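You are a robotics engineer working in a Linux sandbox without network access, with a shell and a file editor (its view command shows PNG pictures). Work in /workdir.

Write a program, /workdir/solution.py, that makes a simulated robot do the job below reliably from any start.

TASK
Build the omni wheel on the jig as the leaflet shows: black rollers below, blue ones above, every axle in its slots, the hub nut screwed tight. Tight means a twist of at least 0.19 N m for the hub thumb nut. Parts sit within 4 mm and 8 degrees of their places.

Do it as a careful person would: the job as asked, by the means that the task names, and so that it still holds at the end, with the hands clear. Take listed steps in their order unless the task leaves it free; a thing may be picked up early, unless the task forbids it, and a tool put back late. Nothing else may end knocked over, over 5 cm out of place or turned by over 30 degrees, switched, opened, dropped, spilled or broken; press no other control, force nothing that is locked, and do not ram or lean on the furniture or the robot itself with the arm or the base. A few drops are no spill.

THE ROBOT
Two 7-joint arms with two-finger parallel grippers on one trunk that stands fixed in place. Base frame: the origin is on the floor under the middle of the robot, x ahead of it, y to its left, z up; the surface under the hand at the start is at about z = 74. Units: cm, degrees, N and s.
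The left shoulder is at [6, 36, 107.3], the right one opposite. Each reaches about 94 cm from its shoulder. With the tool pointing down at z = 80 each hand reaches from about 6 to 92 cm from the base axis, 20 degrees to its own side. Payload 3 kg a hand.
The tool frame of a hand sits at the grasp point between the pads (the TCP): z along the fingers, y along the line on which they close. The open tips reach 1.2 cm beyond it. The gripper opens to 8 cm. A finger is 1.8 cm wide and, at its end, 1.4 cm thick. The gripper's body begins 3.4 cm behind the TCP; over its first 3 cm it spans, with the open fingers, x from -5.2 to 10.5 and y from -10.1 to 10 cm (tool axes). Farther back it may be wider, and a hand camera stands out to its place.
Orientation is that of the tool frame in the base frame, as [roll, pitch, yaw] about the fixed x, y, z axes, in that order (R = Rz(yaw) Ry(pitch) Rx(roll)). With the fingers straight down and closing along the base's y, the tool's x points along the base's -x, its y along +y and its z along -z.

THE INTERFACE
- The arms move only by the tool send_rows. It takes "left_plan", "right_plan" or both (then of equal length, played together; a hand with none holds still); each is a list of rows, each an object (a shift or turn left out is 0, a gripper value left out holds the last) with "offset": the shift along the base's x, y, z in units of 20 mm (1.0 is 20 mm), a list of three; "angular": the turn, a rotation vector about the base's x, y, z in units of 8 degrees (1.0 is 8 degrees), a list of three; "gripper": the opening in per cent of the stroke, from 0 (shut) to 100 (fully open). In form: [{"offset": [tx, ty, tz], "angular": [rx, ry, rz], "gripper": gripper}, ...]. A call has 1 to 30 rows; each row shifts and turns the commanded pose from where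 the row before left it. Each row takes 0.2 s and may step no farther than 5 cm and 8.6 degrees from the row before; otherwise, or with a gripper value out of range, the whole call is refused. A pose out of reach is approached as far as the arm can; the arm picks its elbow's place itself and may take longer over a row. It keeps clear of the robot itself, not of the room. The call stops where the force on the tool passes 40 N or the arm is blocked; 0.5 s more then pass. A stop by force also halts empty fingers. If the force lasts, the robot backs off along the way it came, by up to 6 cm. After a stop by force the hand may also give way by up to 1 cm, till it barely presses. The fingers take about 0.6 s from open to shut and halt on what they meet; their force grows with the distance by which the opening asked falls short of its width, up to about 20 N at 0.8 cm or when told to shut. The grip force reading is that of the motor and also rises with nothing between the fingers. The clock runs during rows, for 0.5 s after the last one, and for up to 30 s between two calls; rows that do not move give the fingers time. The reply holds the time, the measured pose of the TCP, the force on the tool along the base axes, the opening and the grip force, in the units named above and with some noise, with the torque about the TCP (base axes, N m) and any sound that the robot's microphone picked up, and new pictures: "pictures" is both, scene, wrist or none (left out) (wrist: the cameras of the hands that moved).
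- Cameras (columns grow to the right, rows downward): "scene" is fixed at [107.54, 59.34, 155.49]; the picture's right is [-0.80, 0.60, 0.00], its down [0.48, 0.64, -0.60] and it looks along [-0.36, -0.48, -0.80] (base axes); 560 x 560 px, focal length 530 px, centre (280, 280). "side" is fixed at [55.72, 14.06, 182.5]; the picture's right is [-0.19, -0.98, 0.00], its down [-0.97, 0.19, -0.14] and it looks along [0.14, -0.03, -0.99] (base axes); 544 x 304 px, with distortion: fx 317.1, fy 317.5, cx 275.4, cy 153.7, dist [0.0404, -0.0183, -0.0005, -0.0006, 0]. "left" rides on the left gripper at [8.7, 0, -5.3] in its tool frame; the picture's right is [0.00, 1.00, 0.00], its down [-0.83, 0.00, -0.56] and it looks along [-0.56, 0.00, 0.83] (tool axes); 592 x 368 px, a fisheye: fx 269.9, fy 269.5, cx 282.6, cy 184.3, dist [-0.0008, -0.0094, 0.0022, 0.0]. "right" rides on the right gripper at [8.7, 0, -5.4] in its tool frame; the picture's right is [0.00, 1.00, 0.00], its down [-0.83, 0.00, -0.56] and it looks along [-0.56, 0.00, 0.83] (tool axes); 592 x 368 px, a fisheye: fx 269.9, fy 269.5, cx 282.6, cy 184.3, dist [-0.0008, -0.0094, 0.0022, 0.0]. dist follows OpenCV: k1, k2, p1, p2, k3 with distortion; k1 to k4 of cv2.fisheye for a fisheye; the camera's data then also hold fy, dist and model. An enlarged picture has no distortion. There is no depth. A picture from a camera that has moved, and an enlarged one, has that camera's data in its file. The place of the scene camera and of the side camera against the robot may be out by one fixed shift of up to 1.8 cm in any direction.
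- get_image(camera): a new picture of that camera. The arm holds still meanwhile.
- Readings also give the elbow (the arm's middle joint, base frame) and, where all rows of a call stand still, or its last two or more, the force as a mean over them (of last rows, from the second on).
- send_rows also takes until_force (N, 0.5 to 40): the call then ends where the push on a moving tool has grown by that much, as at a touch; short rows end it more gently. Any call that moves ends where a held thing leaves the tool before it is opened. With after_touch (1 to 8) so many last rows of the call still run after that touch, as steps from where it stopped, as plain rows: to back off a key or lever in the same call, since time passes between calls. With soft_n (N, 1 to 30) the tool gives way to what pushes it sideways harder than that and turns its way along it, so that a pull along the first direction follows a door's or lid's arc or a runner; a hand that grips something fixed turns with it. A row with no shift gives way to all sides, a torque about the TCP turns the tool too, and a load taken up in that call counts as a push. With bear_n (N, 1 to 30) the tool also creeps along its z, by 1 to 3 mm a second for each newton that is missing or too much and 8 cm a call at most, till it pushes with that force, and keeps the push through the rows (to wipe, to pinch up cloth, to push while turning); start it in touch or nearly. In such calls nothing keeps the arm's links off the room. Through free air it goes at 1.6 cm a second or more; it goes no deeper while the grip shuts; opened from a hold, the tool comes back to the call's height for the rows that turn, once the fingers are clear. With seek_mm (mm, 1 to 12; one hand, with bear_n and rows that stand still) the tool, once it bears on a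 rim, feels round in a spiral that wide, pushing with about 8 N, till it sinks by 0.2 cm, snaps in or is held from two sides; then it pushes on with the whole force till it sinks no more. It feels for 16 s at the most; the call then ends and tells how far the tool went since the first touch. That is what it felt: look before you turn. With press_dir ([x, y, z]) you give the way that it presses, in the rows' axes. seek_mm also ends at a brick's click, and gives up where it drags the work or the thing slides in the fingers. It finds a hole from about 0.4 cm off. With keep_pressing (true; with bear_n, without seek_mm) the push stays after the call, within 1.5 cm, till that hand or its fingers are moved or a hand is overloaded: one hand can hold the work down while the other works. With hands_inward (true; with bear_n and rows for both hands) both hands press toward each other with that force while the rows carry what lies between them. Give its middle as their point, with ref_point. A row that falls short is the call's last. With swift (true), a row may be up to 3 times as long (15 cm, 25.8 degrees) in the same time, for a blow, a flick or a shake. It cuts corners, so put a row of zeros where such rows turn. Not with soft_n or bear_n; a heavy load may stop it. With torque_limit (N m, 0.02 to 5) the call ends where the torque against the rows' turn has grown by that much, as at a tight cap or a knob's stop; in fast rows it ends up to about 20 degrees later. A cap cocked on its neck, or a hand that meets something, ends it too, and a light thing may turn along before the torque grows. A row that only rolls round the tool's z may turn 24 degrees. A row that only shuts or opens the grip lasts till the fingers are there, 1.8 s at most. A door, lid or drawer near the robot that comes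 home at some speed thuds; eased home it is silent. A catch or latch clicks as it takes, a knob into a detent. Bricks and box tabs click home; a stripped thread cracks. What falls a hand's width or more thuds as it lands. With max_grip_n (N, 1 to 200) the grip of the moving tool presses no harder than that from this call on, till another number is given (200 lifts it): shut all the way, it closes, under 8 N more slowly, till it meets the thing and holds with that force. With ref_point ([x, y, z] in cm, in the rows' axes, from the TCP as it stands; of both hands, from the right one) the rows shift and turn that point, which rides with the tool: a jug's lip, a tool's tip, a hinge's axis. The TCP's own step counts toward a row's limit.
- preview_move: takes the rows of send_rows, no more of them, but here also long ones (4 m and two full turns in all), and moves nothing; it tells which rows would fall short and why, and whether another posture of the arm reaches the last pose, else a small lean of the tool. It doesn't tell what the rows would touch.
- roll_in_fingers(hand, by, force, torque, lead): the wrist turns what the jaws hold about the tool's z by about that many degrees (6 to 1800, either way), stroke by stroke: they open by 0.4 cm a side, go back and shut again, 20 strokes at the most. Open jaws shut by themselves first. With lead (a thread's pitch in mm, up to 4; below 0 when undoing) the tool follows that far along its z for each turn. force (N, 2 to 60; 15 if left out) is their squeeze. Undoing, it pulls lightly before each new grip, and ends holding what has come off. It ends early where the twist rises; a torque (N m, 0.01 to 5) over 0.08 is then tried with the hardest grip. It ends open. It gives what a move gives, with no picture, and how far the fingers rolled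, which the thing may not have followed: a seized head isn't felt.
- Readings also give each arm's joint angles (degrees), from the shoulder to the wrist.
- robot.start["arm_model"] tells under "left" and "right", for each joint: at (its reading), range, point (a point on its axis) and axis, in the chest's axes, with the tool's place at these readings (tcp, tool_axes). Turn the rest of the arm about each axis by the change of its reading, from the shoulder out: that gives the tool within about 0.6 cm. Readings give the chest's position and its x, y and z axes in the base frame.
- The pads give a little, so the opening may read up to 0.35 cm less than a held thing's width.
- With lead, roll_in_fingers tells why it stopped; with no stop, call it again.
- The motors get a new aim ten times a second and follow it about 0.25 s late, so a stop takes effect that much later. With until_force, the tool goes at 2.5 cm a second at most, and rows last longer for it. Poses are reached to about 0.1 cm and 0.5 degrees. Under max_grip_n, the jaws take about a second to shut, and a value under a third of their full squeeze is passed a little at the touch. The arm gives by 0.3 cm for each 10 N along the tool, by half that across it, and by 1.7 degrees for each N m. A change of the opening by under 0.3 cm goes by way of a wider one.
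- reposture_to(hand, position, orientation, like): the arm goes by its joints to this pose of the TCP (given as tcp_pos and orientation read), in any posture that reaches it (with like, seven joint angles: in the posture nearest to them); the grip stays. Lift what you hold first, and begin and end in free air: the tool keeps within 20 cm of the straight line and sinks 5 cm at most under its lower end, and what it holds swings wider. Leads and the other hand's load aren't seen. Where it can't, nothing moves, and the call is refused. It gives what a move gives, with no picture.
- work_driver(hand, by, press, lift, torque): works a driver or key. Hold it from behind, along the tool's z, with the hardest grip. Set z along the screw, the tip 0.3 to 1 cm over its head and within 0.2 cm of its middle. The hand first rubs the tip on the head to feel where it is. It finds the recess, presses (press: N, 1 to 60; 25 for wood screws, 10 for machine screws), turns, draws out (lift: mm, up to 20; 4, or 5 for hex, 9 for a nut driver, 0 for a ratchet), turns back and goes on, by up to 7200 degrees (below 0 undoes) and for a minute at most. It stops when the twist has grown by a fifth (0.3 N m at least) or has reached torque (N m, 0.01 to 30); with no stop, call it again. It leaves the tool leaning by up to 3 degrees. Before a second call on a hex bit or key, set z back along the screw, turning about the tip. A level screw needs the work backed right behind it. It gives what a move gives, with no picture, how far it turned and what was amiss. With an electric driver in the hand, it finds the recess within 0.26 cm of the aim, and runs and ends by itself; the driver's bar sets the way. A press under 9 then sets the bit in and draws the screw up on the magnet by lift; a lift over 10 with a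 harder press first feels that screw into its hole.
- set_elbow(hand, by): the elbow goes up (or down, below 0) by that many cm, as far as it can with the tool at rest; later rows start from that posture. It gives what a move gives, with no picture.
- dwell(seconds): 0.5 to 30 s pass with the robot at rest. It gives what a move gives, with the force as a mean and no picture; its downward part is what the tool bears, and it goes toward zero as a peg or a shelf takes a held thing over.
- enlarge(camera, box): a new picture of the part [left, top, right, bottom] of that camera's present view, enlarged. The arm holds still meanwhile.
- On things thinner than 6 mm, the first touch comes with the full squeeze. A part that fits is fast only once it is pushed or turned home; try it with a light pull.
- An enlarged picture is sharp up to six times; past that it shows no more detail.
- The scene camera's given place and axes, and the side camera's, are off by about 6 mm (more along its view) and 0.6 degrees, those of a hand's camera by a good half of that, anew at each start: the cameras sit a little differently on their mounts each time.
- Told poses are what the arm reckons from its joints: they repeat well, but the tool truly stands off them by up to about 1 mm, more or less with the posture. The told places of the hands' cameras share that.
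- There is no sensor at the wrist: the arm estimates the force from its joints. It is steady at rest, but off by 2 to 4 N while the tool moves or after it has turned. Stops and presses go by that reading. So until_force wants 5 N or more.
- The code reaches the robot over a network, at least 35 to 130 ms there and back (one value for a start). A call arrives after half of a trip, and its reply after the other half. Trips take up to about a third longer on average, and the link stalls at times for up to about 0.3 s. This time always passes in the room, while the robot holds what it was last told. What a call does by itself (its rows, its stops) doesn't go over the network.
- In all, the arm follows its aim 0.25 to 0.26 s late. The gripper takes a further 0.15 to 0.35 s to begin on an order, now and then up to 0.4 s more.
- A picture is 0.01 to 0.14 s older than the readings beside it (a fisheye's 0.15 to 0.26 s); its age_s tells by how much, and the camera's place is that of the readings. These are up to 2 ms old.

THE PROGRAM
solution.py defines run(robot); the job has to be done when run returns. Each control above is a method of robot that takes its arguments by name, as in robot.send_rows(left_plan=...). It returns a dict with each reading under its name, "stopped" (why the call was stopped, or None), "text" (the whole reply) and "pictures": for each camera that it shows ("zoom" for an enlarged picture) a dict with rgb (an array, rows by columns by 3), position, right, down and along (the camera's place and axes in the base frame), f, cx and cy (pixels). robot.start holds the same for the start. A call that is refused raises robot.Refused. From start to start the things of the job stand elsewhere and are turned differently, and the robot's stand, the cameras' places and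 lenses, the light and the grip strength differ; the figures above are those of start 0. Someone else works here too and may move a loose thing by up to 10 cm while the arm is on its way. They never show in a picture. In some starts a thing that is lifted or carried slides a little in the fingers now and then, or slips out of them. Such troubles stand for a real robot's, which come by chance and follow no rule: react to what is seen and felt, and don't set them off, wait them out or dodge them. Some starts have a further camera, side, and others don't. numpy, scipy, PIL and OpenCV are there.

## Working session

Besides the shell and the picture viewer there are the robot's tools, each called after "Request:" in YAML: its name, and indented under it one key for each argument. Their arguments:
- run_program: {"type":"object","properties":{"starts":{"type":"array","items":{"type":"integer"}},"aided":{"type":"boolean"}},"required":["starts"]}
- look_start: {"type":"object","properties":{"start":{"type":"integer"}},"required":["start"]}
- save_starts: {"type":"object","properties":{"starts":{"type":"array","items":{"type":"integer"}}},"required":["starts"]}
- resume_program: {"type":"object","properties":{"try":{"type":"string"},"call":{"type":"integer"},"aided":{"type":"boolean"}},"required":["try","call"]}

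Start 0 reads:
time_s: 0.0
left_tcp_pos: [46.29, 25.23, 100.54]
left_orientation: [-180.0, -0.1, 179.9]
left_force: [0.0, 0.0, 0.0]
left_ft_torque: [0.0, 0.0, 0.0]
left_grip_width: 8.0
left_grip_force: 0.1
left_joint angles: [7.9, -17.7, 7.0, 148.0, 2.8, 49.7, 12.7]
left_elbow: [4.12, 35.2, 139.91]
right_tcp_pos: [55.72, -10.76, 99.36]
right_orientation: [-180.0, 0.0, 179.9]
right_force: [0.0, 0.0, 0.0]
right_ft_torque: [0.0, 0.0, 0.0]
right_grip_width: 8.0
right_grip_force: 0.1
right_joint angles: [22.1, 6.8, 4.9, 122.0, -0.7, 51.2, 27.5]
right_elbow: [16.71, -30.91, 137.69]
chest position: [0.01, 0.01, 107.29]
chest axes: [[1.0, -0.0004, 0.0], [0.0004, 1.0, 0.0], [0.0, 0.0, 1.0]]
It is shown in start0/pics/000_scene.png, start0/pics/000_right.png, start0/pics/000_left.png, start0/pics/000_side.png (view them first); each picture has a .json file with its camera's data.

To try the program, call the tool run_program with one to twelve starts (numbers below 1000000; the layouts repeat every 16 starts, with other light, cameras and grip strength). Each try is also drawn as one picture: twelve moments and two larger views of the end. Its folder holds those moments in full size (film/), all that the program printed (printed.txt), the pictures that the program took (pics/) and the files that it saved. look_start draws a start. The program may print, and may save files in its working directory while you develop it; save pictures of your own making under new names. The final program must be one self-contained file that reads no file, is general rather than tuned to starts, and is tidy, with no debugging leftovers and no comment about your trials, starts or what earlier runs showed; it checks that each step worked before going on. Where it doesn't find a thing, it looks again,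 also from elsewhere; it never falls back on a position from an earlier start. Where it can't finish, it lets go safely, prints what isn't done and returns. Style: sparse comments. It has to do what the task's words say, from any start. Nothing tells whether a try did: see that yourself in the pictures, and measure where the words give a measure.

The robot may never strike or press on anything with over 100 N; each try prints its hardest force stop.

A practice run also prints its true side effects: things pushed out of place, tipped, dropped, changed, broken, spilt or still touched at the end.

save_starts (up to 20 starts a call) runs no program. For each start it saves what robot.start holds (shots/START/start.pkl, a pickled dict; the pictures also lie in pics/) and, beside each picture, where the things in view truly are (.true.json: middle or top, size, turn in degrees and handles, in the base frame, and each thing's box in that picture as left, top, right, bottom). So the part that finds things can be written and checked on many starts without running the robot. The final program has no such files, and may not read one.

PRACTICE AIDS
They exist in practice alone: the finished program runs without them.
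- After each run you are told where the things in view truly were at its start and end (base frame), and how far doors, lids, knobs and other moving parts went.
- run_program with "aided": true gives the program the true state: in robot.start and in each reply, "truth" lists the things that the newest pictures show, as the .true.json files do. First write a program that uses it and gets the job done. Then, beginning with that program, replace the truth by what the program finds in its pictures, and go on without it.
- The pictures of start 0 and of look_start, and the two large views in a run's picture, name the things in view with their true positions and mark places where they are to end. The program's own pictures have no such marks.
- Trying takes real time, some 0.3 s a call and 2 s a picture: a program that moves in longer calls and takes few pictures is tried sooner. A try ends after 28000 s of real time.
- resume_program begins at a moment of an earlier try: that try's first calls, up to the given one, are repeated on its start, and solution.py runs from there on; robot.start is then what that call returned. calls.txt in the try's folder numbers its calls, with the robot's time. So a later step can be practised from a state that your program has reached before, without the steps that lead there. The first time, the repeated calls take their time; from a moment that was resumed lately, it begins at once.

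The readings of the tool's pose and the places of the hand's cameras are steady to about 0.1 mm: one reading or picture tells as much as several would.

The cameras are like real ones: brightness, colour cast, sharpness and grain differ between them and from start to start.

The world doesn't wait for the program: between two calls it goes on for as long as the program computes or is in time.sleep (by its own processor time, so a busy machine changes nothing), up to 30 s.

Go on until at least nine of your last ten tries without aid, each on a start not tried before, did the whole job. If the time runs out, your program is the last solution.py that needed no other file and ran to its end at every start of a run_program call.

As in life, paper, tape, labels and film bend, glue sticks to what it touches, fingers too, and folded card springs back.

```bash
cd /workdir; ls -laR . | head -60; cat start0/pics/*.json; nproc; free -g; python3 -c "import cv2, scipy, numpy; print(cv2.__version__, scipy.__version__, numpy.__version__)"
```

```text
.:
total 16
drwxr-xr-x  4 agent agent 4096 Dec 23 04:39 .
drwxr-xr-x 22 root  root  4096 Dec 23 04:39 ..
drwxr-xr-x  2 agent agent 4096 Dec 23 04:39 pics
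drwxr-xr-x  3 agent agent 4096 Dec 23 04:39 start0

./pics:
total 8
drwxr-xr-x 2 agent agent 4096 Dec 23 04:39 .
drwxr-xr-x 4 agent agent 4096 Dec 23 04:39 ..

./start0:
total 12
drwxr-xr-x 3 agent agent 4096 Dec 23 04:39 .
drwxr-xr-x 4 agent agent 4096 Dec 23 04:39 ..
drwxr-xr-x 2 agent agent 4096 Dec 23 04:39 pics

./start0/pics:
total 1464
drwxr-xr-x 2 agent agent   4096 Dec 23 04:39 .
drwxr-xr-x 3 agent agent   4096 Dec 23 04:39 ..
-rw-r--r-- 1 agent agent    266 Jan  1  1970 000_left.json
-rw-r--r-- 1 agent agent 299286 Jan  1  1970 000_left.png
-rw-r--r-- 1 agent agent    270 Jan  1  1970 000_right.json
-rw-r--r-- 1 agent agent 378025 Jan  1  1970 000_right.png
-rw-r--r-- 1 agent agent    195 Jan  1  1970 000_scene.json
-rw-r--r-- 1 agent agent 526005 Jan  1  1970 000_scene.png
-rw-r--r-- 1 agent agent    274 Jan  1  1970 000_side.json
-rw-r--r-- 1 agent agent 259996 Jan  1  1970 000_side.png
{"position": [37.55, 25.25, 105.98], "right": [0.002, 1.0, -0.0001], "down": [0.827, -0.0016, 0.5623], "along": [0.5623, -0.0011, -0.827], "f": 269.9, "cx": 282.6, "cy": 184.3, "fy": 269.5, "dist": [-0.0008, -0.0094, 0.0022, 0.0], "model": "fisheye", "age_s": 0.223}{"position": [46.98, -10.72, 104.74], "right": [0.0006, 1.0, -0.0005], "down": [0.8264, -0.0002, 0.5631], "along": [0.5631, -0.0007, -0.8264], "f": 269.9, "cx": 282.6, "cy": 184.3, "fy": 269.5, "dist": [-0.0008, -0.0094, 0.0022, 0.0], "model": "fisheye", "age_s": 0.181}{"position": [107.54, 59.34, 155.49], "right": [-0.8011, 0.5985, 0.0], "down": [0.4774, 0.639, -0.6032], "along": [-0.361, -0.4832, -0.7976], "f": 529.9, "cx": 280.0, "cy": 280.0, "age_s": 0.089}{"position": [55.72, 14.06, 182.5], "right": [-0.1939, -0.981, 0.0], "down": [-0.9707, 0.1919, -0.1448], "along": [0.142, -0.0281, -0.9895], "f": 317.1, "cx":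 275.4, "cy": 153.7, "fy": 317.5, "dist": [0.0404, -0.0183, -0.0005, -0.0006, 0], "model": "radial", "age_s": 0.035}2
               total        used        free      shared  buff/cache   available
Mem:               3           0           3           0           0           3
Swap:              0           0           0
4.12.0 1.16.1 2.3.5
```

View /workdir/start0/pics/000_scene.png

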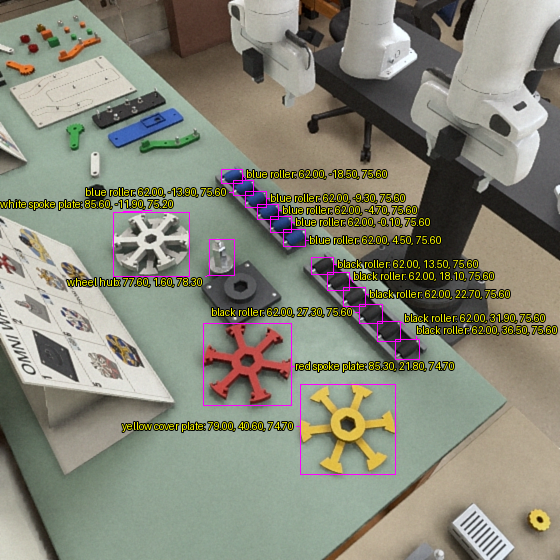

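View /workdir/start0/pics/000_right.png

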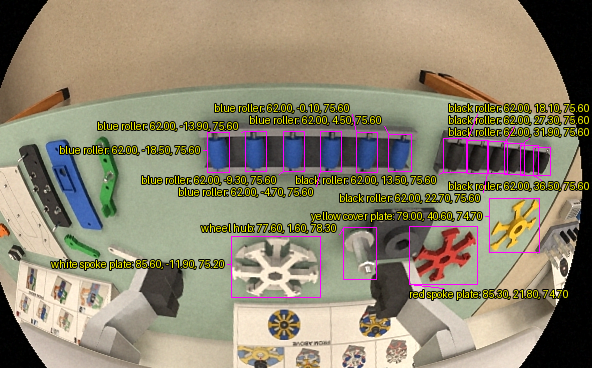

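View /workdir/start0/pics/000_left.png

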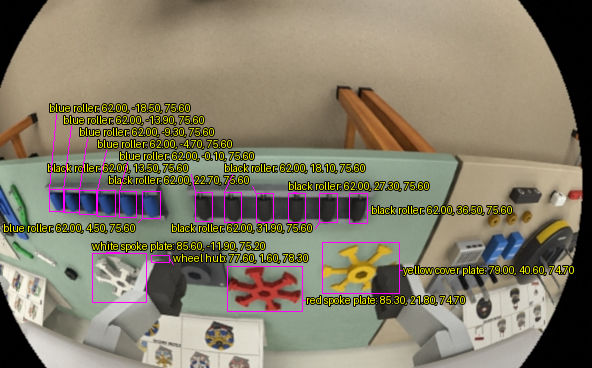

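View /workdir/start0/pics/000_side.png

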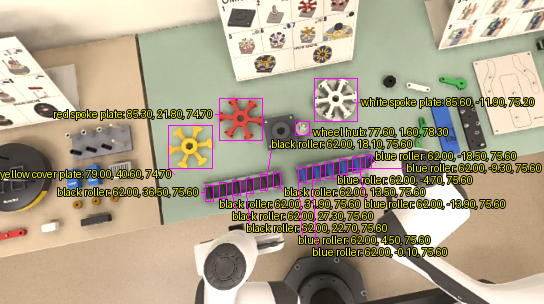

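Request:
save_starts:
  starts: [0,1,2,3,4,5,6,7,8,9,10,11,12,13,14,15]

```text
shots/0: start.pkl, pics/000_scene.true.json, pics/000_right.true.json, pics/000_left.true.json, pics/000_side.true.json
shots/1: start.pkl, pics/000_scene.true.json, pics/000_right.true.json, pics/000_left.true.json, pics/000_side.true.json
shots/2: start.pkl, pics/000_scene.true.json, pics/000_right.true.json, pics/000_left.true.json, pics/000_side.true.json
shots/3: start.pkl, pics/000_scene.true.json, pics/000_right.true.json, pics/000_left.true.json, pics/000_side.true.json
shots/4: start.pkl, pics/000_scene.true.json, pics/000_right.true.json, pics/000_left.true.json, pics/000_side.true.json
shots/5: start.pkl, pics/000_scene.true.json, pics/000_right.true.json, pics/000_left.true.json, pics/000_side.true.json
shots/6: start.pkl, pics/000_scene.true.json, pics/000_right.true.json, pics/000_left.true.json, pics/000_side.true.json
shots/7: start.pkl, pics/000_scene.true.json, pics/000_right.true.json, pics/000_left.true.json, pics/000_side.true.json
shots/8: start.pkl, pics/000_scene.true.json, pics/000_right.true.json, pics/000_left.true.json, pics/000_side.true.json
shots/9: start.pkl, pics/000_scene.true.json, pics/000_right.true.json, pics/000_left.true.json, pics/000_side.true.json
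shots/10: start.pkl, pics/000_scene.true.json, pics/000_right.true.json, pics/000_left.true.json, pics/000_side.true.json
shots/11: start.pkl, pics/000_scene.true.json, pics/000_right.true.json, pics/000_left.true.json, pics/000_side.true.json
shots/12: start.pkl, pics/000_scene.true.json, pics/000_right.true.json, pics/000_left.true.json, pics/000_side.true.json
shots/13: start.pkl, pics/000_scene.true.json, pics/000_right.true.json, pics/000_left.true.json, pics/000_side.true.json
shots/14: start.pkl, pics/000_scene.true.json, pics/000_right.true.json, pics/000_left.true.json, pics/000_side.true.json
shots/15: start.pkl, pics/000_scene.true.json, pics/000_right.true.json, pics/000_left.true.json, pics/000_side.true.json
```

```bash
cd /workdir; ls shots/0 shots/0/pics; cat shots/0/pics/000_side.true.json; echo; python3 -c "
import pickle
s=pickle.load(open('shots/0/start.pkl','rb'))
for k,v in s.items():
    if k=='pictures':
        for c,p in v.items(): print(c,{a:(b if a!='rgb' else b.shape) for a,b in p.items()})
    else: print(k,repr(v))
"
```

```text
shots/0:
pics
start.pkl

shots/0/pics:
000_left.json
000_left.png
000_left.true.json
000_right.json
000_right.png
000_right.true.json
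000_scene.json
000_scene.png
000_scene.true.json
000_side.json
000_side.png
000_side.true.json
{"time_s": 0.0, "things": [{"name": "wheel hub", "centre": [77.6, 1.6, 78.3], "size": [4.8, 4.8, 8.7], "yaw": 95.0, "tilt": 0, "foot_top_z": [74.0, 82.7], "box": [295, 121, 309, 135]}, {"name": "red spoke plate", "centre": [85.3, 21.8, 74.7], "size": [14.4, 15.0, 1.4], "yaw": 163.0, "tilt": 0, "foot_top_z": [74.0, 75.4], "box": [219, 98, 262, 140]}, {"name": "white spoke plate", "centre": [85.6, -11.9, 75.2], "size": [15.0, 15.0, 2.5], "yaw": -94.0, "tilt": 0, "foot_top_z": [74.0, 76.5], "box": [314, 78, 357, 121]}, {"name": "yellow cover plate", "centre": [79.0, 40.6, 74.7], "size": [15.0, 14.4, 1.5], "yaw": -91.0, "tilt": 0, "foot_top_z": [74.0, 75.5], "box": [168, 125, 212, 168]}, {"name": "black roller", "centre": [62.0, 36.5, 75.6], "size": [2.3, 5.2, 2.3], "yaw": -90.0, "tilt": 15, "foot_top_z": [74.2, 77.1], "box": [205, 185, 213, 201]}, {"name": "black roller", "centre": [62.0, 31.9, 75.6], "size": [2.3, 5.2, 2.3], "yaw": -90.0, "tilt": 15, "foot_top_z": [74.2, 77.1], "box": [219, 182, 226, 198]}, {"name": "black roller", "centre": [62.0, 27.3, 75.6], "size": [2.3, 5.2, 2.3], "yaw": -90.0, "tilt": 15, "foot_top_z": [74.2, 77.1], "box": [232, 180, 240, 195]}, {"name": "black roller", "centre": [62.0, 22.7, 75.6], "size": [2.3, 5.2, 2.3], "yaw": -90.0, "tilt": 15, "foot_top_z": [74.2, 77.1], "box": [246, 178, 253, 193]}, {"name": "black roller", "centre": [62.0, 18.1, 75.6], "size": [2.3, 5.2, 2.3], "yaw": -90.0, "tilt": 15, "foot_top_z": [74.2, 77.1], "box": [260, 174, 267, 190]}, {"name": "black roller", "centre": [62.0, 13.5, 75.6], "size": [2.3, 5.2, 2.3], "yaw": -90.0, "tilt": 15, "foot_top_z": [74.2, 77.1], "box": [273, 172, 280, 187]}, {"name": "blue roller", "centre":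 [62.0, 4.5, 75.6], "size": [2.3, 5.2, 2.3], "yaw": -90.0, "tilt": 15, "foot_top_z": [74.2, 77.1], "box": [298, 167, 306, 182]}, {"name": "blue roller", "centre": [62.0, -0.1, 75.6], "size": [2.3, 5.2, 2.3], "yaw": -90.0, "tilt": 15, "foot_top_z": [74.2, 77.1], "box": [312, 165, 320, 180]}, {"name": "blue roller", "centre": [62.0, -4.7, 75.6], "size": [2.3, 5.2, 2.3], "yaw": -90.0, "tilt": 15, "foot_top_z": [74.2, 77.1], "box": [325, 162, 333, 178]}, {"name": "blue roller", "centre": [62.0, -9.3, 75.6], "size": [2.3, 5.2, 2.3], "yaw": -90.0, "tilt": 15, "foot_top_z": [74.2, 77.1], "box": [339, 159, 347, 174]}, {"name": "blue roller", "centre": [62.0, -13.9, 75.6], "size": [2.3, 5.2, 2.3], "yaw": -90.0, "tilt": 15, "foot_top_z": [74.2, 77.1], "box": [352, 157, 360, 172]}, {"name": "blue roller", "centre": [62.0, -18.5, 75.6], "size": [2.3, 5.2, 2.3], "yaw": -90.0, "tilt": 15, "foot_top_z": [74.2, 77.1], "box": [365, 154, 371, 168]}]}
stopped None
text 'time_s: 0.0\nleft_tcp_pos: [46.29, 25.23, 100.54]\nleft_orientation: [-180.0, -0.1, 179.9]\nleft_force: [0.0, 0.0, 0.0]\nleft_ft_torque: [0.0, 0.0, 0.0]\nleft_grip_width: 8.0\nleft_grip_force: 0.1\nleft_joint angles: [7.9, -17.7, 7.0, 148.0, 2.8, 49.7, 12.7]\nleft_elbow: [4.12, 35.2, 139.91]\nright_tcp_pos: [55.72, -10.76, 99.36]\nright_orientation: [-180.0, 0.0, 179.9]\nright_force: [0.0, 0.0, 0.0]\nright_ft_torque: [0.0, 0.0, 0.0]\nright_grip_width: 8.0\nright_grip_force: 0.1\nright_joint angles: [22.1, 6.8, 4.9, 122.0, -0.7, 51.2, 27.5]\nright_elbow: [16.71, -30.91, 137.69]\nchest position: [0.01, 0.01, 107.29]\nchest axes: [[1.0, -0.0004, 0.0], [0.0004, 1.0, 0.0], [0.0, 0.0, 1.0]]'
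time_s 0.0
left_tcp_pos [46.29, 25.23, 100.54]
left_orientation [-180.0, -0.1, 179.9]
left_force [0.0, 0.0, 0.0]
left_ft_torque [0.0, 0.0, 0.0]
left_grip_width 8.0
left_grip_force 0.1
left_joint angles [7.9, -17.7, 7.0, 148.0, 2.8, 49.7, 12.7]
left_elbow [4.12, 35.2, 139.91]
right_tcp_pos [55.72, -10.76, 99.36]
right_orientation [-180.0, 0.0, 179.9]
right_force [0.0, 0.0, 0.0]
right_ft_torque [0.0, 0.0, 0.0]
right_grip_width 8.0
right_grip_force 0.1
right_joint angles [22.1, 6.8, 4.9, 122.0, -0.7, 51.2, 27.5]
right_elbow [16.71, -30.91, 137.69]
chest position [0.01, 0.01, 107.29]
chest axes [[1.0, -0.0004, 0.0], [0.0004, 1.0, 0.0], [0.0, 0.0, 1.0]]
scene {'position': array([107.54,  59.34, 155.49]), 'right': array([-0.8011,  0.5985,  0.    ]), 'down': array([ 0.4774,  0.639 , -0.6032]), 'along': array([-0.361 , -0.4832, -0.7976]), 'f': 529.9, 'cx': 280.0, 'cy': 280.0, 'age_s': 0.089, 'rgb': (560, 560, 3)}
right {'position': array([ 46.98, -10.72, 104.74]), 'right': array([ 6.e-04,  1.e+00, -5.e-04]), 'down': array([ 8.264e-01, -2.000e-04,  5.631e-01]), 'along': array([ 5.631e-01, -7.000e-04, -8.264e-01]), 'f': 269.9, 'cx': 282.6, 'cy': 184.3, 'fy': 269.5, 'dist': array([-0.0008, -0.0094,  0.0022,  0.    ]), 'model': 'fisheye', 'age_s': 0.181, 'rgb': (368, 592, 3)}
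left {'position': array([ 37.55,  25.25, 105.98]), 'right': array([ 2.e-03,  1.e+00, -1.e-04]), 'down': array([ 0.827 , -0.0016,  0.5623]), 'along': array([ 0.5623, -0.0011, -0.827 ]), 'f': 269.9, 'cx': 282.6, 'cy': 184.3, 'fy': 269.5, 'dist': array([-0.0008, -0.0094,  0.0022,  0.    ]), 'model': 'fisheye', 'age_s': 0.223, 'rgb': (368, 592, 3)}
side {'position': array([ 55.72,  14.06, 182.5 ]), 'right': array([-0.1939, -0.981 ,  0.    ]), 'down': array([-0.9707,  0.1919, -0.1448]), 'along': array([ 0.142 , -0.0281, -0.9895]), 'f': 317.1, 'cx': 275.4, 'cy': 153.7, 'fy': 317.5, 'dist': array([ 0.0404, -0.0183, -0.0005, -0.0006,  0.    ]), 'model': 'radial', 'age_s': 0.035, 'rgb': (304, 544, 3)}
arm_model {'left': {'at': [7.9, -17.68, 7.04, 148.03, 2.83, 49.66, 12.67], 'range': [[-164.0, 164.0], [-99.0, 99.0], [-164.0, 164.0], [6.0, 174.0], [-164.0, 164.0], [-33.0, 179.0], [-209.0, 119.0]], 'point': [[6.0, 36.0, 0.0], [6.0, 36.0, 0.0], [-3.51, 37.32, 30.11], [4.08, 35.25, 32.59], [37.7, 27.2, 13.96], [37.7, 27.2, 13.96], [46.27, 25.25, 3.25]], 'axis': [[0.0, 0.0, -1.0], [0.1375, 0.9905, 0.0], [0.3009, -0.0418, -0.9527], [0.2521, 0.967, 0.0372], [-0.7423, 0.1686, 0.6486], [0.2212, 0.9752, -0.0003], [0.0017, 0.0, 1.0]], 'slides': [False, False, False, False, False, False, False], 'tcp': [46.25, 25.25, -6.75], 'tool_axes': [[-1.0, 0.0019, 0.0017], [0.0019, 1.0, 0.0], [-0.0017, 0.0, -1.0]]}, 'right': {'at': [22.08, 6.79, 4.93, 122.05, -0.75, 51.23, 27.49], 'range': [[-164.0, 164.0], [-99.0, 99.0], [-164.0, 164.0], [6.0, 174.0], [-164.0, 164.0], [-33.0, 179.0], [-209.0, 119.0]], 'point': [[6.0, -36.0, 0.0], [6.0, -36.0, 0.0], [9.46, -34.6, 31.38], [16.76, -30.87, 30.41], [47.95, -14.79, 12.77], [47.95, -14.79, 12.77], [55.75, -10.74, 2.06]], 'axis': [[0.0, 0.0, 1.0], [-0.3759, 0.9267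, 0.0], [0.1095, 0.0444, 0.993], [-0.4536, 0.8911, 0.0102], [0.6915, 0.3592, -0.6267], [-0.4609, 0.8874, 0.0], [-0.0006, -0.0003, -1.0]], 'slides': [False, False, False, False, False, False, False], 'tcp': [55.75, -10.74, -7.94], 'tool_axes': [[-1.0, 0.0008, 0.0006], [0.0008, 1.0, -0.0003], [-0.0006, -0.0003, -1.0]]}}
```

```bash
cd /workdir; mkdir -p v; python3 -c "
import pickle,cv2,numpy as np
ims=[]
for i in range(16):
    s=pickle.load(open(f'shots/{i}/start.pkl','rb'))
    print(i,list(s['pictures']),s['left_tcp_pos'],s['right_tcp_pos'],s['pictures']['scene']['position'],s['pictures']['scene']['f'],s['pictures']['scene']['rgb'].shape, s['pictures']['left']['rgb'].shape, s['pictures']['left']['f'])
    ims.append(cv2.resize(s['pictures']['scene']['rgb'],(560,560))[:,:,::-1])
for k in range(4):
    cv2.imwrite(f'v/m{k}.png',np.vstack([np.hstack(ims[4*k:4*k+2]),np.hstack(ims[4*k+2:4*k+4])]))
"
```

```text
0 ['scene', 'right', 'left', 'side'] [46.29, 25.23, 100.54] [55.72, -10.76, 99.36] [107.54  59.34 155.49] 529.9 (560, 560, 3) (368, 592, 3) 269.9
1 ['scene', 'right', 'left', 'side'] [49.61, 24.69, 109.13] [62.44, -17.71, 103.94] [109.41 -20.82 160.53] 533.8 (560, 560, 3) (368, 592, 3) 269.9
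2 ['scene', 'right', 'left', 'side'] [54.6, 32.07, 103.44] [55.99, -24.36, 99.38] [ 57.16  62.96 166.33] 588.9 (560, 560, 3) (368, 592, 3) 269.9
3 ['scene', 'right', 'left', 'side'] [51.45, 17.15, 101.83] [57.25, -37.28, 102.38] [103.03 -91.97 177.08] 769.3 (560, 560, 3) (368, 592, 3) 269.9
4 ['scene', 'right', 'left', 'side'] [52.67, 28.22, 104.21] [61.73, -24.22, 105.21] [ 68.58  78.28 148.85] 575.7 (560, 560, 3) (368, 592, 3) 269.9
5 ['scene', 'right', 'left', 'side'] [48.12, 18.96, 105.1] [46.44, -23.83, 101.73] [ 46.91  73.42 149.3 ] 612.2 (560, 560, 3) (368, 592, 3) 269.9
6 ['scene', 'right', 'left', 'side'] [62.59, 19.19, 109.46] [62.67, -25.53, 106.2] [107.84  45.07 157.4 ] 466.7 (560, 560, 3) (368, 592, 3) 269.9
7 ['scene', 'right', 'left', 'side'] [44.83, 33.14, 98.92] [56.07, -16.21, 101.3] [ 45.23  90.57 145.26] 598.4 (560, 560, 3) (368, 592, 3) 269.9
8 ['scene', 'right', 'left', 'side'] [53.6, 21.66, 99.54] [54.07, -30.78, 109.29] [ 85.5   64.99 150.66] 499.8 (560, 560, 3) (368, 592, 3) 269.9
9 ['scene', 'right', 'left', 'side'] [51.63, 23.3, 100.73] [47.98, -22.5, 99.64] [ 52.65  72.54 149.28] 617.2 (560, 560, 3) (368, 592, 3) 269.9
10 ['scene', 'right', 'left', 'side'] [54.64, 28.3, 98.97] [53.9, -23.12, 101.59] [ 99.83 -81.55 181.86] 769.3 (560, 560, 3) (368, 592, 3) 269.9
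11 ['scene', 'right', 'left', 'side'] [55.58, 41.03, 107.96] [56.44, -11.26, 109.27] [ 44.91  89.99 142.62] 577.3 (560, 560, 3) (368, 592, 3) 269.9
12 ['scene', 'right', 'left', 'side'] [62.39, 21.63, 100.83] [46.19, -30.57, 107.68] [ 53.52  72.37 140.99] 557.1 (560, 560, 3) (368, 592, 3) 269.9
13 ['scene', 'right', 'left', 'side'] [60.52, 30.22, 100.9] [48.31, -17.82, 105.11] [ 43.58 -60.41 153.9 ] 554.0 (560, 560, 3) (368, 592, 3) 269.9
14 ['scene', 'right', 'left', 'side'] [61.13, 24.47, 103.62] [48.98, -17.1, 102.67] [ 49.59 -61.07 154.59] 546.3 (560, 560, 3) (368, 592, 3) 269.9
15 ['scene', 'right', 'left', 'side'] [51.54, 22.28, 102.84] [61.72, -29.85, 106.99] [  23.71 -132.93  175.84] 769.3 (560, 560, 3) (368, 592, 3) 269.9
```

View /workdir/v/m0.png

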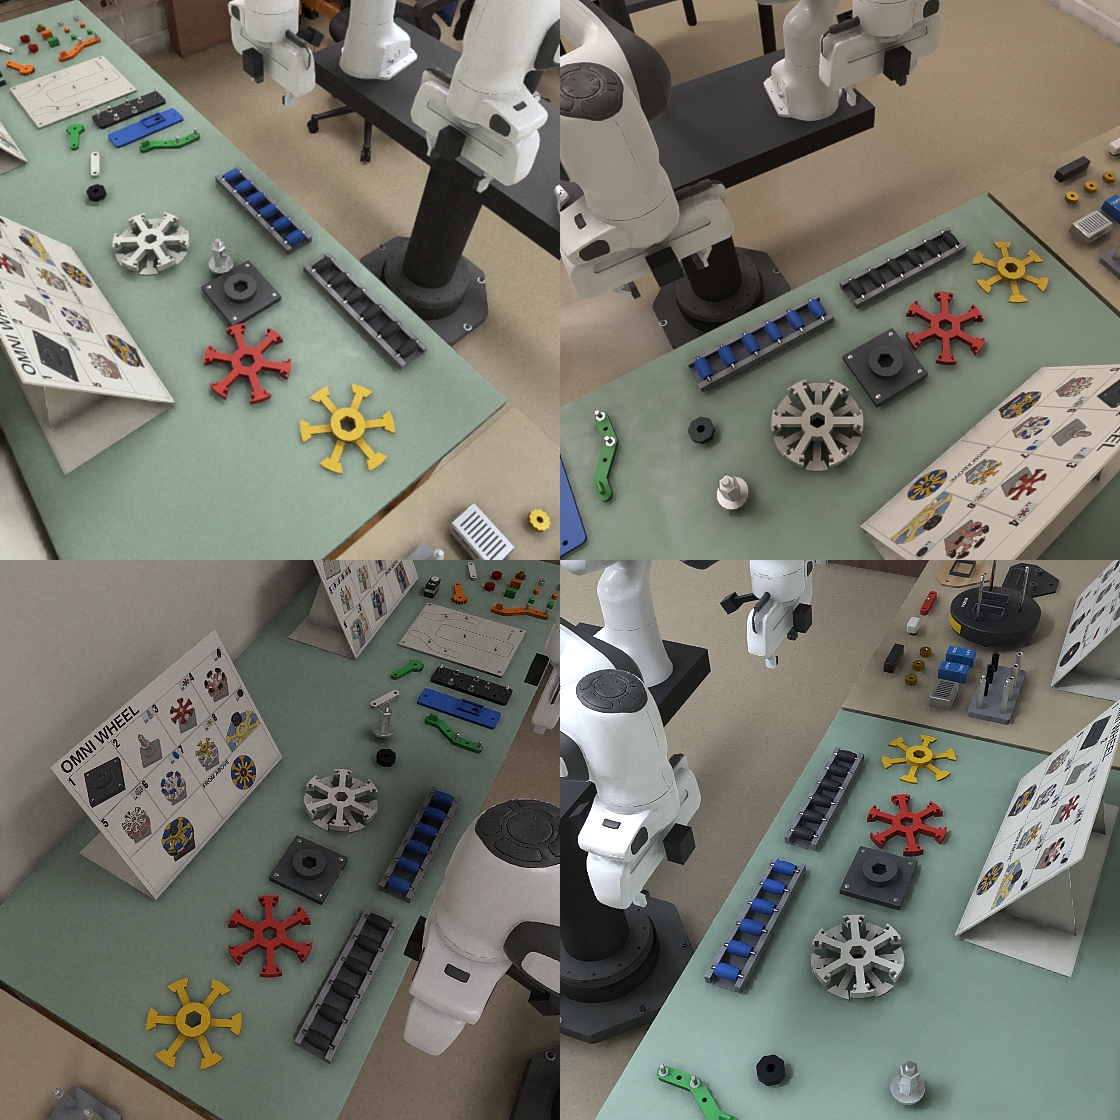

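View /workdir/v/m1.png

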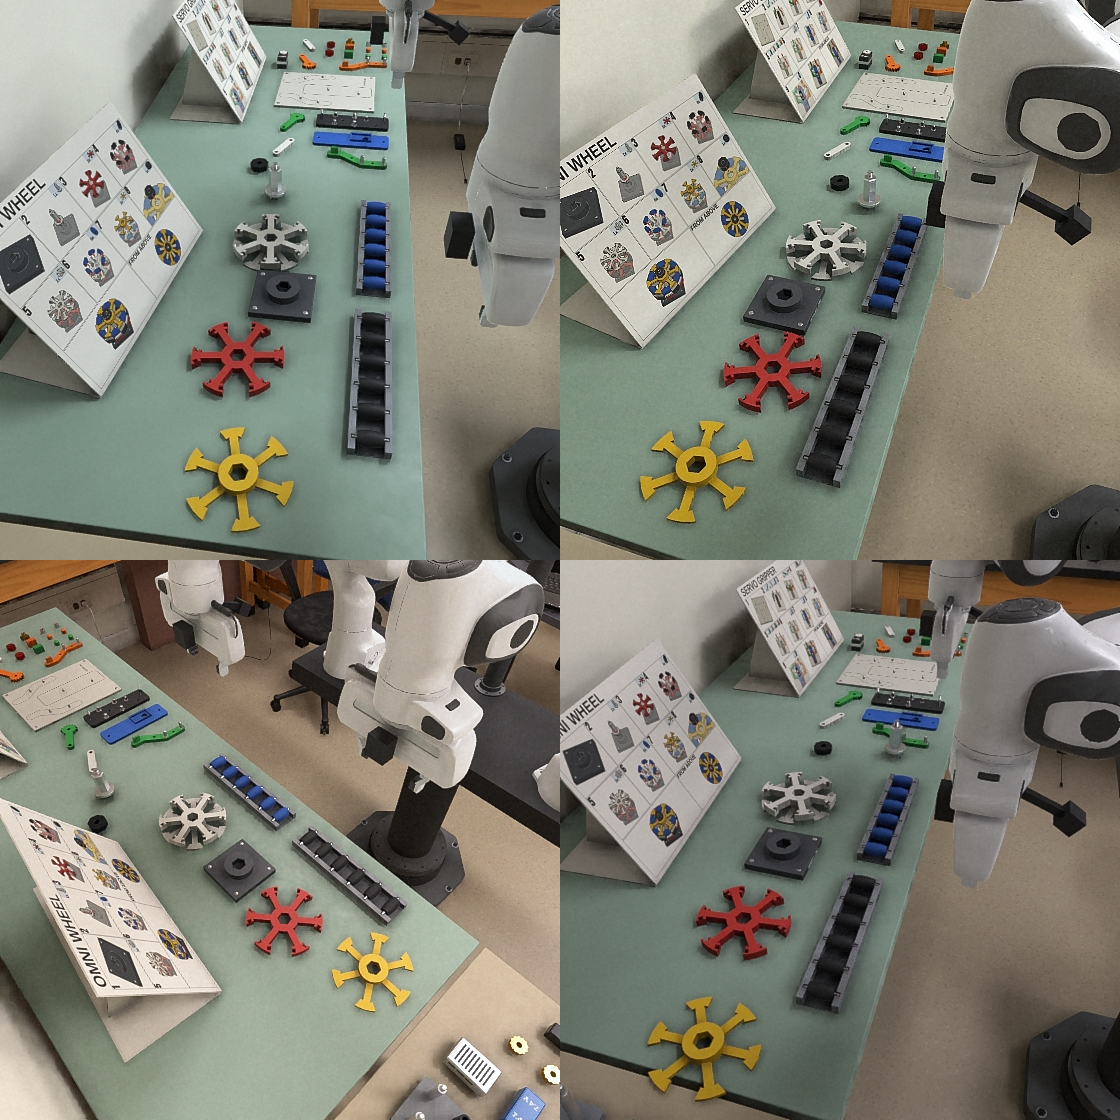

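```bash
cd /workdir; python3 -c "
import json,glob
for i in range(16):
    th={}
    for f in glob.glob(f'shots/{i}/pics/*.true.json'):
        for t in json.load(open(f))['things']:
            th[(t['name'],tuple(t['centre']))]=t
    print('---',i)
    for nm in ['black roller','blue roller']:
        r=sorted([t for k,t in th.items() if k[0]==nm],key=lambda t:t['centre'][1])
        print(nm,len(r),r[0]['centre'],r[-1]['centre'],r[0]['yaw'],r[0]['size'])
    for k,t in sorted(th.items()):
        if 'roller' not in k[0]: print(t['name'],t['centre'],t['size'],t['yaw'],t['foot_top_z'])
"
```

```text
--- 0
black roller 6 [62.0, 13.5, 75.6] [62.0, 36.5, 75.6] -90.0 [2.3, 5.2, 2.3]
blue roller 6 [62.0, -18.5, 75.6] [62.0, 4.5, 75.6] -90.0 [2.3, 5.2, 2.3]
red spoke plate [85.3, 21.8, 74.7] [14.4, 15.0, 1.4] 163.0 [74.0, 75.4]
wheel hub [77.6, 1.6, 78.3] [4.8, 4.8, 8.7] 95.0 [74.0, 82.7]
white spoke plate [85.6, -11.9, 75.2] [15.0, 15.0, 2.5] -94.0 [74.0, 76.5]
yellow cover plate [79.0, 40.6, 74.7] [15.0, 14.4, 1.5] -91.0 [74.0, 75.5]
--- 1
black roller 6 [62.0, 13.6, 75.6] [62.0, 36.6, 75.6] -90.0 [2.3, 5.2, 2.3]
blue roller 6 [62.0, -18.4, 75.6] [62.0, 4.6, 75.6] -90.0 [2.3, 5.2, 2.3]
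red spoke plate [77.4, 23.1, 74.7] [14.4, 15.0, 1.4] 53.0 [74.0, 75.4]
wheel hub [83.5, -23.2, 78.3] [4.8, 4.8, 8.7] 8.0 [74.0, 82.7]
white spoke plate [80.8, -6.5, 75.2] [15.0, 15.0, 2.5] -122.0 [74.0, 76.5]
yellow cover plate [74.0, 42.5, 74.7] [15.0, 14.4, 1.5] -90.0 [74.0, 75.5]
--- 2
black roller 6 [67.0, 13.6, 75.6] [67.0, 36.6, 75.6] -90.0 [2.3, 5.2, 2.3]
blue roller 6 [67.0, -18.4, 75.6] [67.0, 4.6, 75.6] -90.0 [2.3, 5.2, 2.3]
red spoke plate [82.6, 24.3, 74.7] [14.4, 15.0, 1.4] 91.0 [74.0, 75.4]
wheel hub [85.5, -30.7, 78.3] [4.8, 4.8, 8.7] -113.0 [74.0, 82.7]
white spoke plate [84.9, -8.4, 75.2] [15.0, 15.0, 2.5] -8.0 [74.0, 76.5]
yellow cover plate [85.6, 43.2, 74.7] [15.0, 14.4, 1.5] -94.0 [74.0, 75.5]
--- 3
black roller 6 [62.0, -1.5, 75.6] [62.0, 21.5, 75.6] -90.0 [2.3, 5.2, 2.3]
blue roller 6 [62.0, -33.5, 75.6] [62.0, -10.5, 75.6] -90.0 [2.3, 5.2, 2.3]
red spoke plate [78.8, 8.1, 74.7] [14.4, 15.0, 1.4] -34.0 [74.0, 75.4]
wheel hub [94.0, -42.3, 78.3] [4.8, 4.8, 8.7] 25.0 [74.0, 82.7]
white spoke plate [80.1, -23.5, 75.2] [15.0, 15.0, 2.5] 54.0 [74.0, 76.5]
yellow cover plate [75.6, 27.4, 74.7] [15.0, 14.4, 1.5] -90.0 [74.0, 75.5]
--- 4
black roller 6 [62.0, 8.5, 75.6] [62.0, 31.5, 75.6] -90.0 [2.3, 5.2, 2.3]
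blue roller 6 [62.0, -23.5, 75.6] [62.0, -0.5, 75.6] -90.0 [2.3, 5.2, 2.3]
red spoke plate [83.4, 19.0, 74.7] [14.4, 15.0, 1.4] 158.0 [74.0, 75.4]
wheel hub [83.7, -26.5, 78.3] [4.8, 4.8, 8.7] 151.0 [74.0, 82.7]
white spoke plate [82.3, -9.7, 75.2] [15.0, 15.0, 2.5] 38.0 [74.0, 76.5]
yellow cover plate [79.6, 38.9, 74.7] [15.0, 14.4, 1.5] 168.0 [74.0, 75.5]
--- 5
black roller 6 [62.0, 8.5, 75.6] [62.0, 31.5, 75.6] -90.0 [2.3, 5.2, 2.3]
blue roller 6 [62.0, -23.5, 75.6] [62.0, -0.5, 75.6] -90.0 [2.3, 5.2, 2.3]
red spoke plate [74.6, 18.1, 74.7] [14.4, 15.0, 1.4] 174.0 [74.0, 75.4]
wheel hub [71.9, -28.1, 78.3] [4.8, 4.8, 8.7] -47.0 [74.0, 82.7]
white spoke plate [75.6, -11.3, 75.2] [15.0, 15.0, 2.5] 11.0 [74.0, 76.5]
yellow cover plate [78.2, 36.6, 74.7] [15.0, 14.4, 1.5] 100.0 [74.0, 75.5]
--- 6
black roller 6 [62.0, 3.5, 75.6] [62.0, 26.5, 75.6] -90.0 [2.3, 5.2, 2.3]
blue roller 6 [62.0, -28.5, 75.6] [62.0, -5.5, 75.6] -90.0 [2.3, 5.2, 2.3]
red spoke plate [79.1, 14.1, 74.7] [14.4, 15.0, 1.4] -18.0 [74.0, 75.4]
wheel hub [87.5, -39.6, 78.3] [4.8, 4.8, 8.7] -51.0 [74.0, 82.7]
white spoke plate [77.3, -18.1, 75.2] [15.0, 15.0, 2.5] -35.0 [74.0, 76.5]
yellow cover plate [74.0, 32.5, 74.7] [15.0, 14.4, 1.5] -90.0 [74.0, 75.5]
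--- 7
black roller 6 [62.0, 18.5, 75.6] [62.0, 41.5, 75.6] -90.0 [2.3, 5.2, 2.3]
blue roller 6 [62.0, -13.5, 75.6] [62.0, 9.5, 75.6] -90.0 [2.3, 5.2, 2.3]
red spoke plate [78.2, 31.5, 74.7] [14.4, 15.0, 1.4] 37.0 [74.0, 75.4]
wheel hub [66.4, -25.9, 78.3] [4.8, 4.8, 8.7] -10.0 [74.0, 82.7]
white spoke plate [81.0, -2.3, 75.2] [15.0, 15.0, 2.5] 58.0 [74.0, 76.5]
yellow cover plate [74.4, 53.1, 74.7] [15.0, 14.4, 1.5] -178.0 [74.0, 75.5]
--- 8
black roller 6 [62.0, -1.4, 75.6] [62.0, 21.6, 75.6] -90.0 [2.3, 5.2, 2.3]
blue roller 6 [62.0, -33.4, 75.6] [62.0, -10.4, 75.6] -90.0 [2.3, 5.2, 2.3]
red spoke plate [76.4, 11.2, 74.7] [14.4, 15.0, 1.4] -65.0 [74.0, 75.4]
wheel hub [95.7, -37.1, 78.3] [4.8, 4.8, 8.7] -147.0 [74.0, 82.7]
white spoke plate [76.6, -26.0, 75.2] [15.0, 15.0, 2.5] 77.0 [74.0, 76.5]
yellow cover plate [73.0, 32.7, 74.7] [15.0, 14.4, 1.5] 93.0 [74.0, 75.5]
--- 9
black roller 6 [62.0, 8.5, 75.6] [62.0, 31.5, 75.6] -90.0 [2.3, 5.2, 2.3]
blue roller 6 [62.0, -23.5, 75.6] [62.0, -0.5, 75.6] -90.0 [2.3, 5.2, 2.3]
red spoke plate [77.8, 18.4, 74.7] [14.4, 15.0, 1.4] 32.0 [74.0, 75.4]
wheel hub [69.4, -18.0, 78.3] [4.8, 4.8, 8.7] -3.0 [74.0, 82.7]
white spoke plate [83.2, -18.2, 75.2] [15.0, 15.0, 2.5] -164.0 [74.0, 76.5]
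yellow cover plate [74.8, 38.0, 74.7] [15.0, 14.4, 1.5] -90.0 [74.0, 75.5]
--- 10
black roller 6 [62.0, 8.5, 75.6] [62.0, 31.5, 75.6] -90.0 [2.3, 5.2, 2.3]
blue roller 6 [62.0, -23.5, 75.6] [62.0, -0.5, 75.6] -90.0 [2.3, 5.2, 2.3]
red spoke plate [75.6, 18.9, 74.7] [14.4, 15.0, 1.4] -88.0 [74.0, 75.4]
wheel hub [76.3, -28.5, 78.3] [4.8, 4.8, 8.7] -102.0 [74.0, 82.7]
white spoke plate [82.3, -13.3, 75.2] [15.0, 15.0, 2.5] 73.0 [74.0, 76.5]
yellow cover plate [83.3, 38.2, 74.7] [15.0, 14.4, 1.5] 89.0 [74.0, 75.5]
--- 11
black roller 6 [62.0, 18.5, 75.6] [62.0, 41.5, 75.6] -90.0 [2.3, 5.2, 2.3]
blue roller 6 [62.0, -13.5, 75.6] [62.0, 9.5, 75.6] -90.0 [2.3, 5.2, 2.3]
red spoke plate [76.3, 30.7, 74.7] [14.4, 15.0, 1.4] -74.0 [74.0, 75.4]
wheel hub [90.7, -21.0, 78.3] [4.8, 4.8, 8.7] -35.0 [74.0, 82.7]
white spoke plate [77.2, -6.0, 75.2] [15.0, 15.0, 2.5] -79.0 [74.0, 76.5]
yellow cover plate [76.8, 50.0, 74.7] [15.0, 14.4, 1.5] 96.0 [74.0, 75.5]
--- 12
black roller 6 [62.0, -1.4, 75.6] [62.0, 21.6, 75.6] -90.0 [2.3, 5.2, 2.3]
blue roller 6 [62.0, -33.4, 75.6] [62.0, -10.4, 75.6] -90.0 [2.3, 5.2, 2.3]
red spoke plate [80.2, 15.4, 74.7] [14.4, 15.0, 1.4] -176.0 [74.0, 75.4]
wheel hub [86.8, -40.0, 78.3] [4.8, 4.8, 8.7] -58.0 [74.0, 82.7]
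white spoke plate [80.5, -21.4, 75.2] [15.0, 15.0, 2.5] -48.0 [74.0, 76.5]
yellow cover plate [68.6, 33.1, 74.7] [15.0, 14.4, 1.5] -94.0 [74.0, 75.5]
--- 13
black roller 6 [62.0, 8.5, 75.6] [62.0, 31.5, 75.6] -90.0 [2.3, 5.2, 2.3]
blue roller 6 [62.0, -23.5, 75.6] [62.0, -0.5, 75.6] -90.0 [2.3, 5.2, 2.3]
red spoke plate [83.3, 19.4, 74.7] [14.4, 15.0, 1.4] -177.0 [74.0, 75.4]
wheel hub [77.8, -28.5, 78.3] [4.8, 4.8, 8.7] 116.0 [74.0, 82.7]
white spoke plate [87.6, -11.2, 75.2] [15.0, 15.0, 2.5] 126.0 [74.0, 76.5]
yellow cover plate [83.7, 37.8, 74.7] [15.0, 14.4, 1.5] -175.0 [74.0, 75.5]
--- 14
black roller 6 [62.0, 8.6, 75.6] [62.0, 31.6, 75.6] -90.0 [2.3, 5.2, 2.3]
blue roller 6 [62.0, -23.4, 75.6] [62.0, -0.4, 75.6] -90.0 [2.3, 5.2, 2.3]
red spoke plate [82.4, 21.0, 74.7] [14.4, 15.0, 1.4] -81.0 [74.0, 75.4]
wheel hub [87.2, -28.5, 78.3] [4.8, 4.8, 8.7] 34.0 [74.0, 82.7]
white spoke plate [84.1, -12.8, 75.2] [15.0, 15.0, 2.5] -126.0 [74.0, 76.5]
yellow cover plate [78.8, 40.5, 74.7] [15.0, 14.4, 1.5] -98.0 [74.0, 75.5]
--- 15
black roller 6 [62.0, 3.5, 75.6] [62.0, 26.5, 75.6] -90.0 [2.3, 5.2, 2.3]
blue roller 6 [62.0, -28.5, 75.6] [62.0, -5.5, 75.6] -90.0 [2.3, 5.2, 2.3]
red spoke plate [76.1, 22.0, 74.7] [14.4, 15.0, 1.4] -98.0 [74.0, 75.4]
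wheel hub [85.7, -37.0, 78.3] [4.8, 4.8, 8.7] -99.0 [74.0, 82.7]
white spoke plate [79.5, -17.1, 75.2] [15.0, 15.0, 2.5] -149.0 [74.0, 76.5]
yellow cover plate [68.1, 39.9, 74.7] [15.0, 14.4, 1.5] 90.0 [74.0, 75.5]
```

```bash
cd /workdir; cat > solution.py <<'E'
import numpy as np, cv2
def run(robot):
    print(robot.start.keys())
    for t in robot.start.get('truth',[]): print(t)
    for box in ([40,65,330,355],[50,170,160,280],[95,135,205,245],[140,95,250,205],[190,80,300,190],[90,210,230,320],[160,160,300,280]):
        r=robot.enlarge(camera='scene',box=box)
        print(r['text'], {k:(v if k!='rgb' else v.shape) for k,v in r['pictures']['zoom'].items()})
E
```

```text
(no output)
```

Request:
run_program:
  starts: [2]
  aided: true

```text
start 2: the program ran to its end; ended at 1 s after 7 calls; force stops 0; side effects: none; picture: runs/002_start2/film.png
truly, at the start (base frame, cm): wheel hub middle [85.5, -30.7, 78.3], turned -113.0 degrees; red spoke plate middle [82.6, 24.3, 74.7], turned 91.0 degrees; white spoke plate middle [84.9, -8.4, 75.2], turned -8.0 degrees; yellow cover plate middle [85.6, 43.2, 74.7], turned -94.0 degrees; black roller middle [67.0, 36.6, 75.6], turned -90.0 degrees; black roller middle [67.0, 32.0, 75.6], turned -90.0 degrees; black roller middle [67.0, 27.4, 75.6], turned -90.0 degrees; black roller middle [67.0, 22.8, 75.6], turned -90.0 degrees; black roller middle [67.0, 18.2, 75.6], turned -90.0 degrees; black roller middle [67.0, 13.6, 75.6], turned -90.0 degrees; blue roller middle [67.0, 4.6, 75.6], turned -90.0 degrees; blue roller middle [67.0, 0.0, 75.6], turned -90.0 degrees; blue roller middle [67.0, -4.6, 75.6], turned -90.0 degrees; blue roller middle [67.0, -9.2, 75.6], turned -90.0 degrees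; blue roller middle [67.0, -13.8, 75.6], turned -90.0 degrees; blue roller middle [67.0, -18.4, 75.6], turned -90.0 degrees
truly, at the end (base frame, cm): wheel hub middle [85.5, -30.7, 78.3], turned -113.0 degrees; red spoke plate middle [82.6, 24.3, 74.7], turned 91.0 degrees; white spoke plate middle [84.9, -8.4, 75.2], turned -8.0 degrees; yellow cover plate middle [85.6, 43.2, 74.7], turned -94.0 degrees; black roller middle [67.0, 36.6, 75.6], turned -90.0 degrees; black roller middle [67.0, 32.0, 75.6], turned -90.0 degrees; black roller middle [67.0, 27.4, 75.6], turned -90.0 degrees; black roller middle [67.0, 22.8, 75.6], turned -90.0 degrees; black roller middle [67.0, 18.2, 75.6], turned -90.0 degrees; black roller middle [67.0, 13.6, 75.6], turned -90.0 degrees; blue roller middle [67.0, 4.6, 75.6], turned -90.0 degrees; blue roller middle [67.0, 0.0, 75.6], turned -90.0 degrees; blue roller middle [67.0, -4.6, 75.6], turned -90.0 degrees; blue roller middle [67.0, -9.2, 75.6], turned -90.0 degrees; blue roller middle [67.0, -13.8, 75.6], turned -90.0 degrees; blue roller middle [67.0, -18.4, 75.6], turned -90.0 degrees
'centre': [67.0, -9.2, 75.6], 'size': [2.3, 5.2, 2.3], 'yaw': -90.0, 'tilt': 15, 'foot_top_z': [74.2, 77.1]}
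{'name': 'blue roller', 'centre': [67.0, -13.8, 75.6], 'size': [2.3, 5.2, 2.3], 'yaw': -90.0, 'tilt': 15, 'foot_top_z': [74.2, 77.1]}
{'name': 'blue roller', 'centre': [67.0, -18.4, 75.6], 'size': [2.3, 5.2, 2.3], 'yaw': -90.0, 'tilt': 15, 'foot_top_z': [74.2, 77.1]}
1.93 times; it has an f, cx and cy of its own {'position': array([ 57.16,  62.96, 166.33]), 'right': array([-0.8758, -0.4827,  0.    ]), 'down': array([-0.3887,  0.7052, -0.593 ]), 'along': array([ 0.2863, -0.5194, -0.8052]), 'f': 1137.3, 'cx': 463.4, 'cy': 415.2, 'age_s': 0.037, 'rgb': (560, 560, 3)}
5.09 times; it has an f, cx and cy of its own {'position': array([ 57.16,  62.96, 166.33]), 'right': array([-0.8758, -0.4827,  0.    ]), 'down': array([-0.3887,  0.7052, -0.593 ]), 'along': array([ 0.2863, -0.5194, -0.8052]), 'f': 2998.2, 'cx': 1170.9, 'cy': 560.0, 'age_s': 0.043, 'rgb': (560, 560, 3)}
5.09 times; it has an f, cx and cy of its own {'position': array([ 57.16,  62.96, 166.33]), 'right': array([-0.8758, -0.4827,  0.    ]), 'down': array([-0.3887,  0.7052, -0.593 ]), 'along': array([ 0.2863, -0.5194, -0.8052]), 'f': 2998.2, 'cx': 941.8, 'cy': 738.2, 'age_s': 0.039, 'rgb': (560, 560, 3)}
5.09 times; it has an f, cx and cy of its own {'position': array([ 57.16,  62.96, 166.33]), 'right': array([-0.8758, -0.4827,  0.    ]), 'down': array([-0.3887,  0.7052, -0.593 ]), 'along': array([ 0.2863, -0.5194, -0.8052]), 'f': 2998.2, 'cx': 712.7, 'cy': 941.8, 'age_s': 0.046, 'rgb': (560, 560, 3)}
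5.09 times; it has an f, cx and cy of its own {'position': array([ 57.16,  62.96, 166.33]), 'right': array([-0.8758, -0.4827,  0.    ]), 'down': array([-0.3887,  0.7052, -0.593 ]), 'along': array([ 0.2863, -0.5194, -0.8052]), 'f': 2998.2, 'cx': 458.2, 'cy': 1018.2, 'age_s': 0.052, 'rgb': (560, 560, 3)}
4.00 times; it has an f, cx and cy of its own {'position': array([ 57.16,  62.96, 166.33]), 'right': array([-0.8758, -0.4827,  0.    ]), 'down': array([-0.3887,  0.7052, -0.593 ]), 'along': array([ 0.2863, -0.5194, -0.8052]), 'f': 2355.7, 'cx': 760.0, 'cy': 340.0, 'age_s': 0.025, 'rgb': (560, 560, 3)}
4.00 times; it has an f, cx and cy of its own {'position': array([ 57.16,  62.96, 166.33]), 'right': array([-0.8758, -0.4827,  0.    ]), 'down': array([-0.3887,  0.7052, -0.593 ]), 'along': array([ 0.2863, -0.5194, -0.8052]), 'f': 2355.7, 'cx': 480.0, 'cy': 520.0, 'age_s': 0.041, 'rgb': (560, 560, 3)}
```

```bash
cd /workdir; ls runs/002_start2 runs/002_start2/pics; cat runs/002_start2/calls.txt; cd runs/002_start2/pics; python3 -c "
import cv2,glob,numpy as np
f=sorted(glob.glob('*zoom*.png'))
im=[cv2.imread(x) for x in f]
im=[np.clip(i*1.5,0,255).astype('uint8') for i in im]
cv2.imwrite('/workdir/v/a.png',np.vstack([np.hstack(im[0:2]),np.hstack(im[2:4])]))
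cv2.imwrite('/workdir/v/b.png',np.vstack([np.hstack(im[4:6]),np.hstack([im[6],im[6]*0])]))
"
```

```text
runs/002_start2:
calls.txt
film
film.png
pics
printed.txt
solution.py

runs/002_start2/pics:
000_left.json
000_left.png
000_right.json
000_right.png
000_scene.json
000_scene.png
000_side.json
000_side.png
001_zoom.json
001_zoom.png
002_zoom.json
002_zoom.png
003_zoom.json
003_zoom.png
004_zoom.json
004_zoom.png
005_zoom.json
005_zoom.png
006_zoom.json
006_zoom.png
007_zoom.json
007_zoom.png
1 0.1 s enlarge
2 0.2 s enlarge
3 0.4 s enlarge
4 0.5 s enlarge
5 0.7 s enlarge
6 0.8 s enlarge
7 0.9 s enlarge
```

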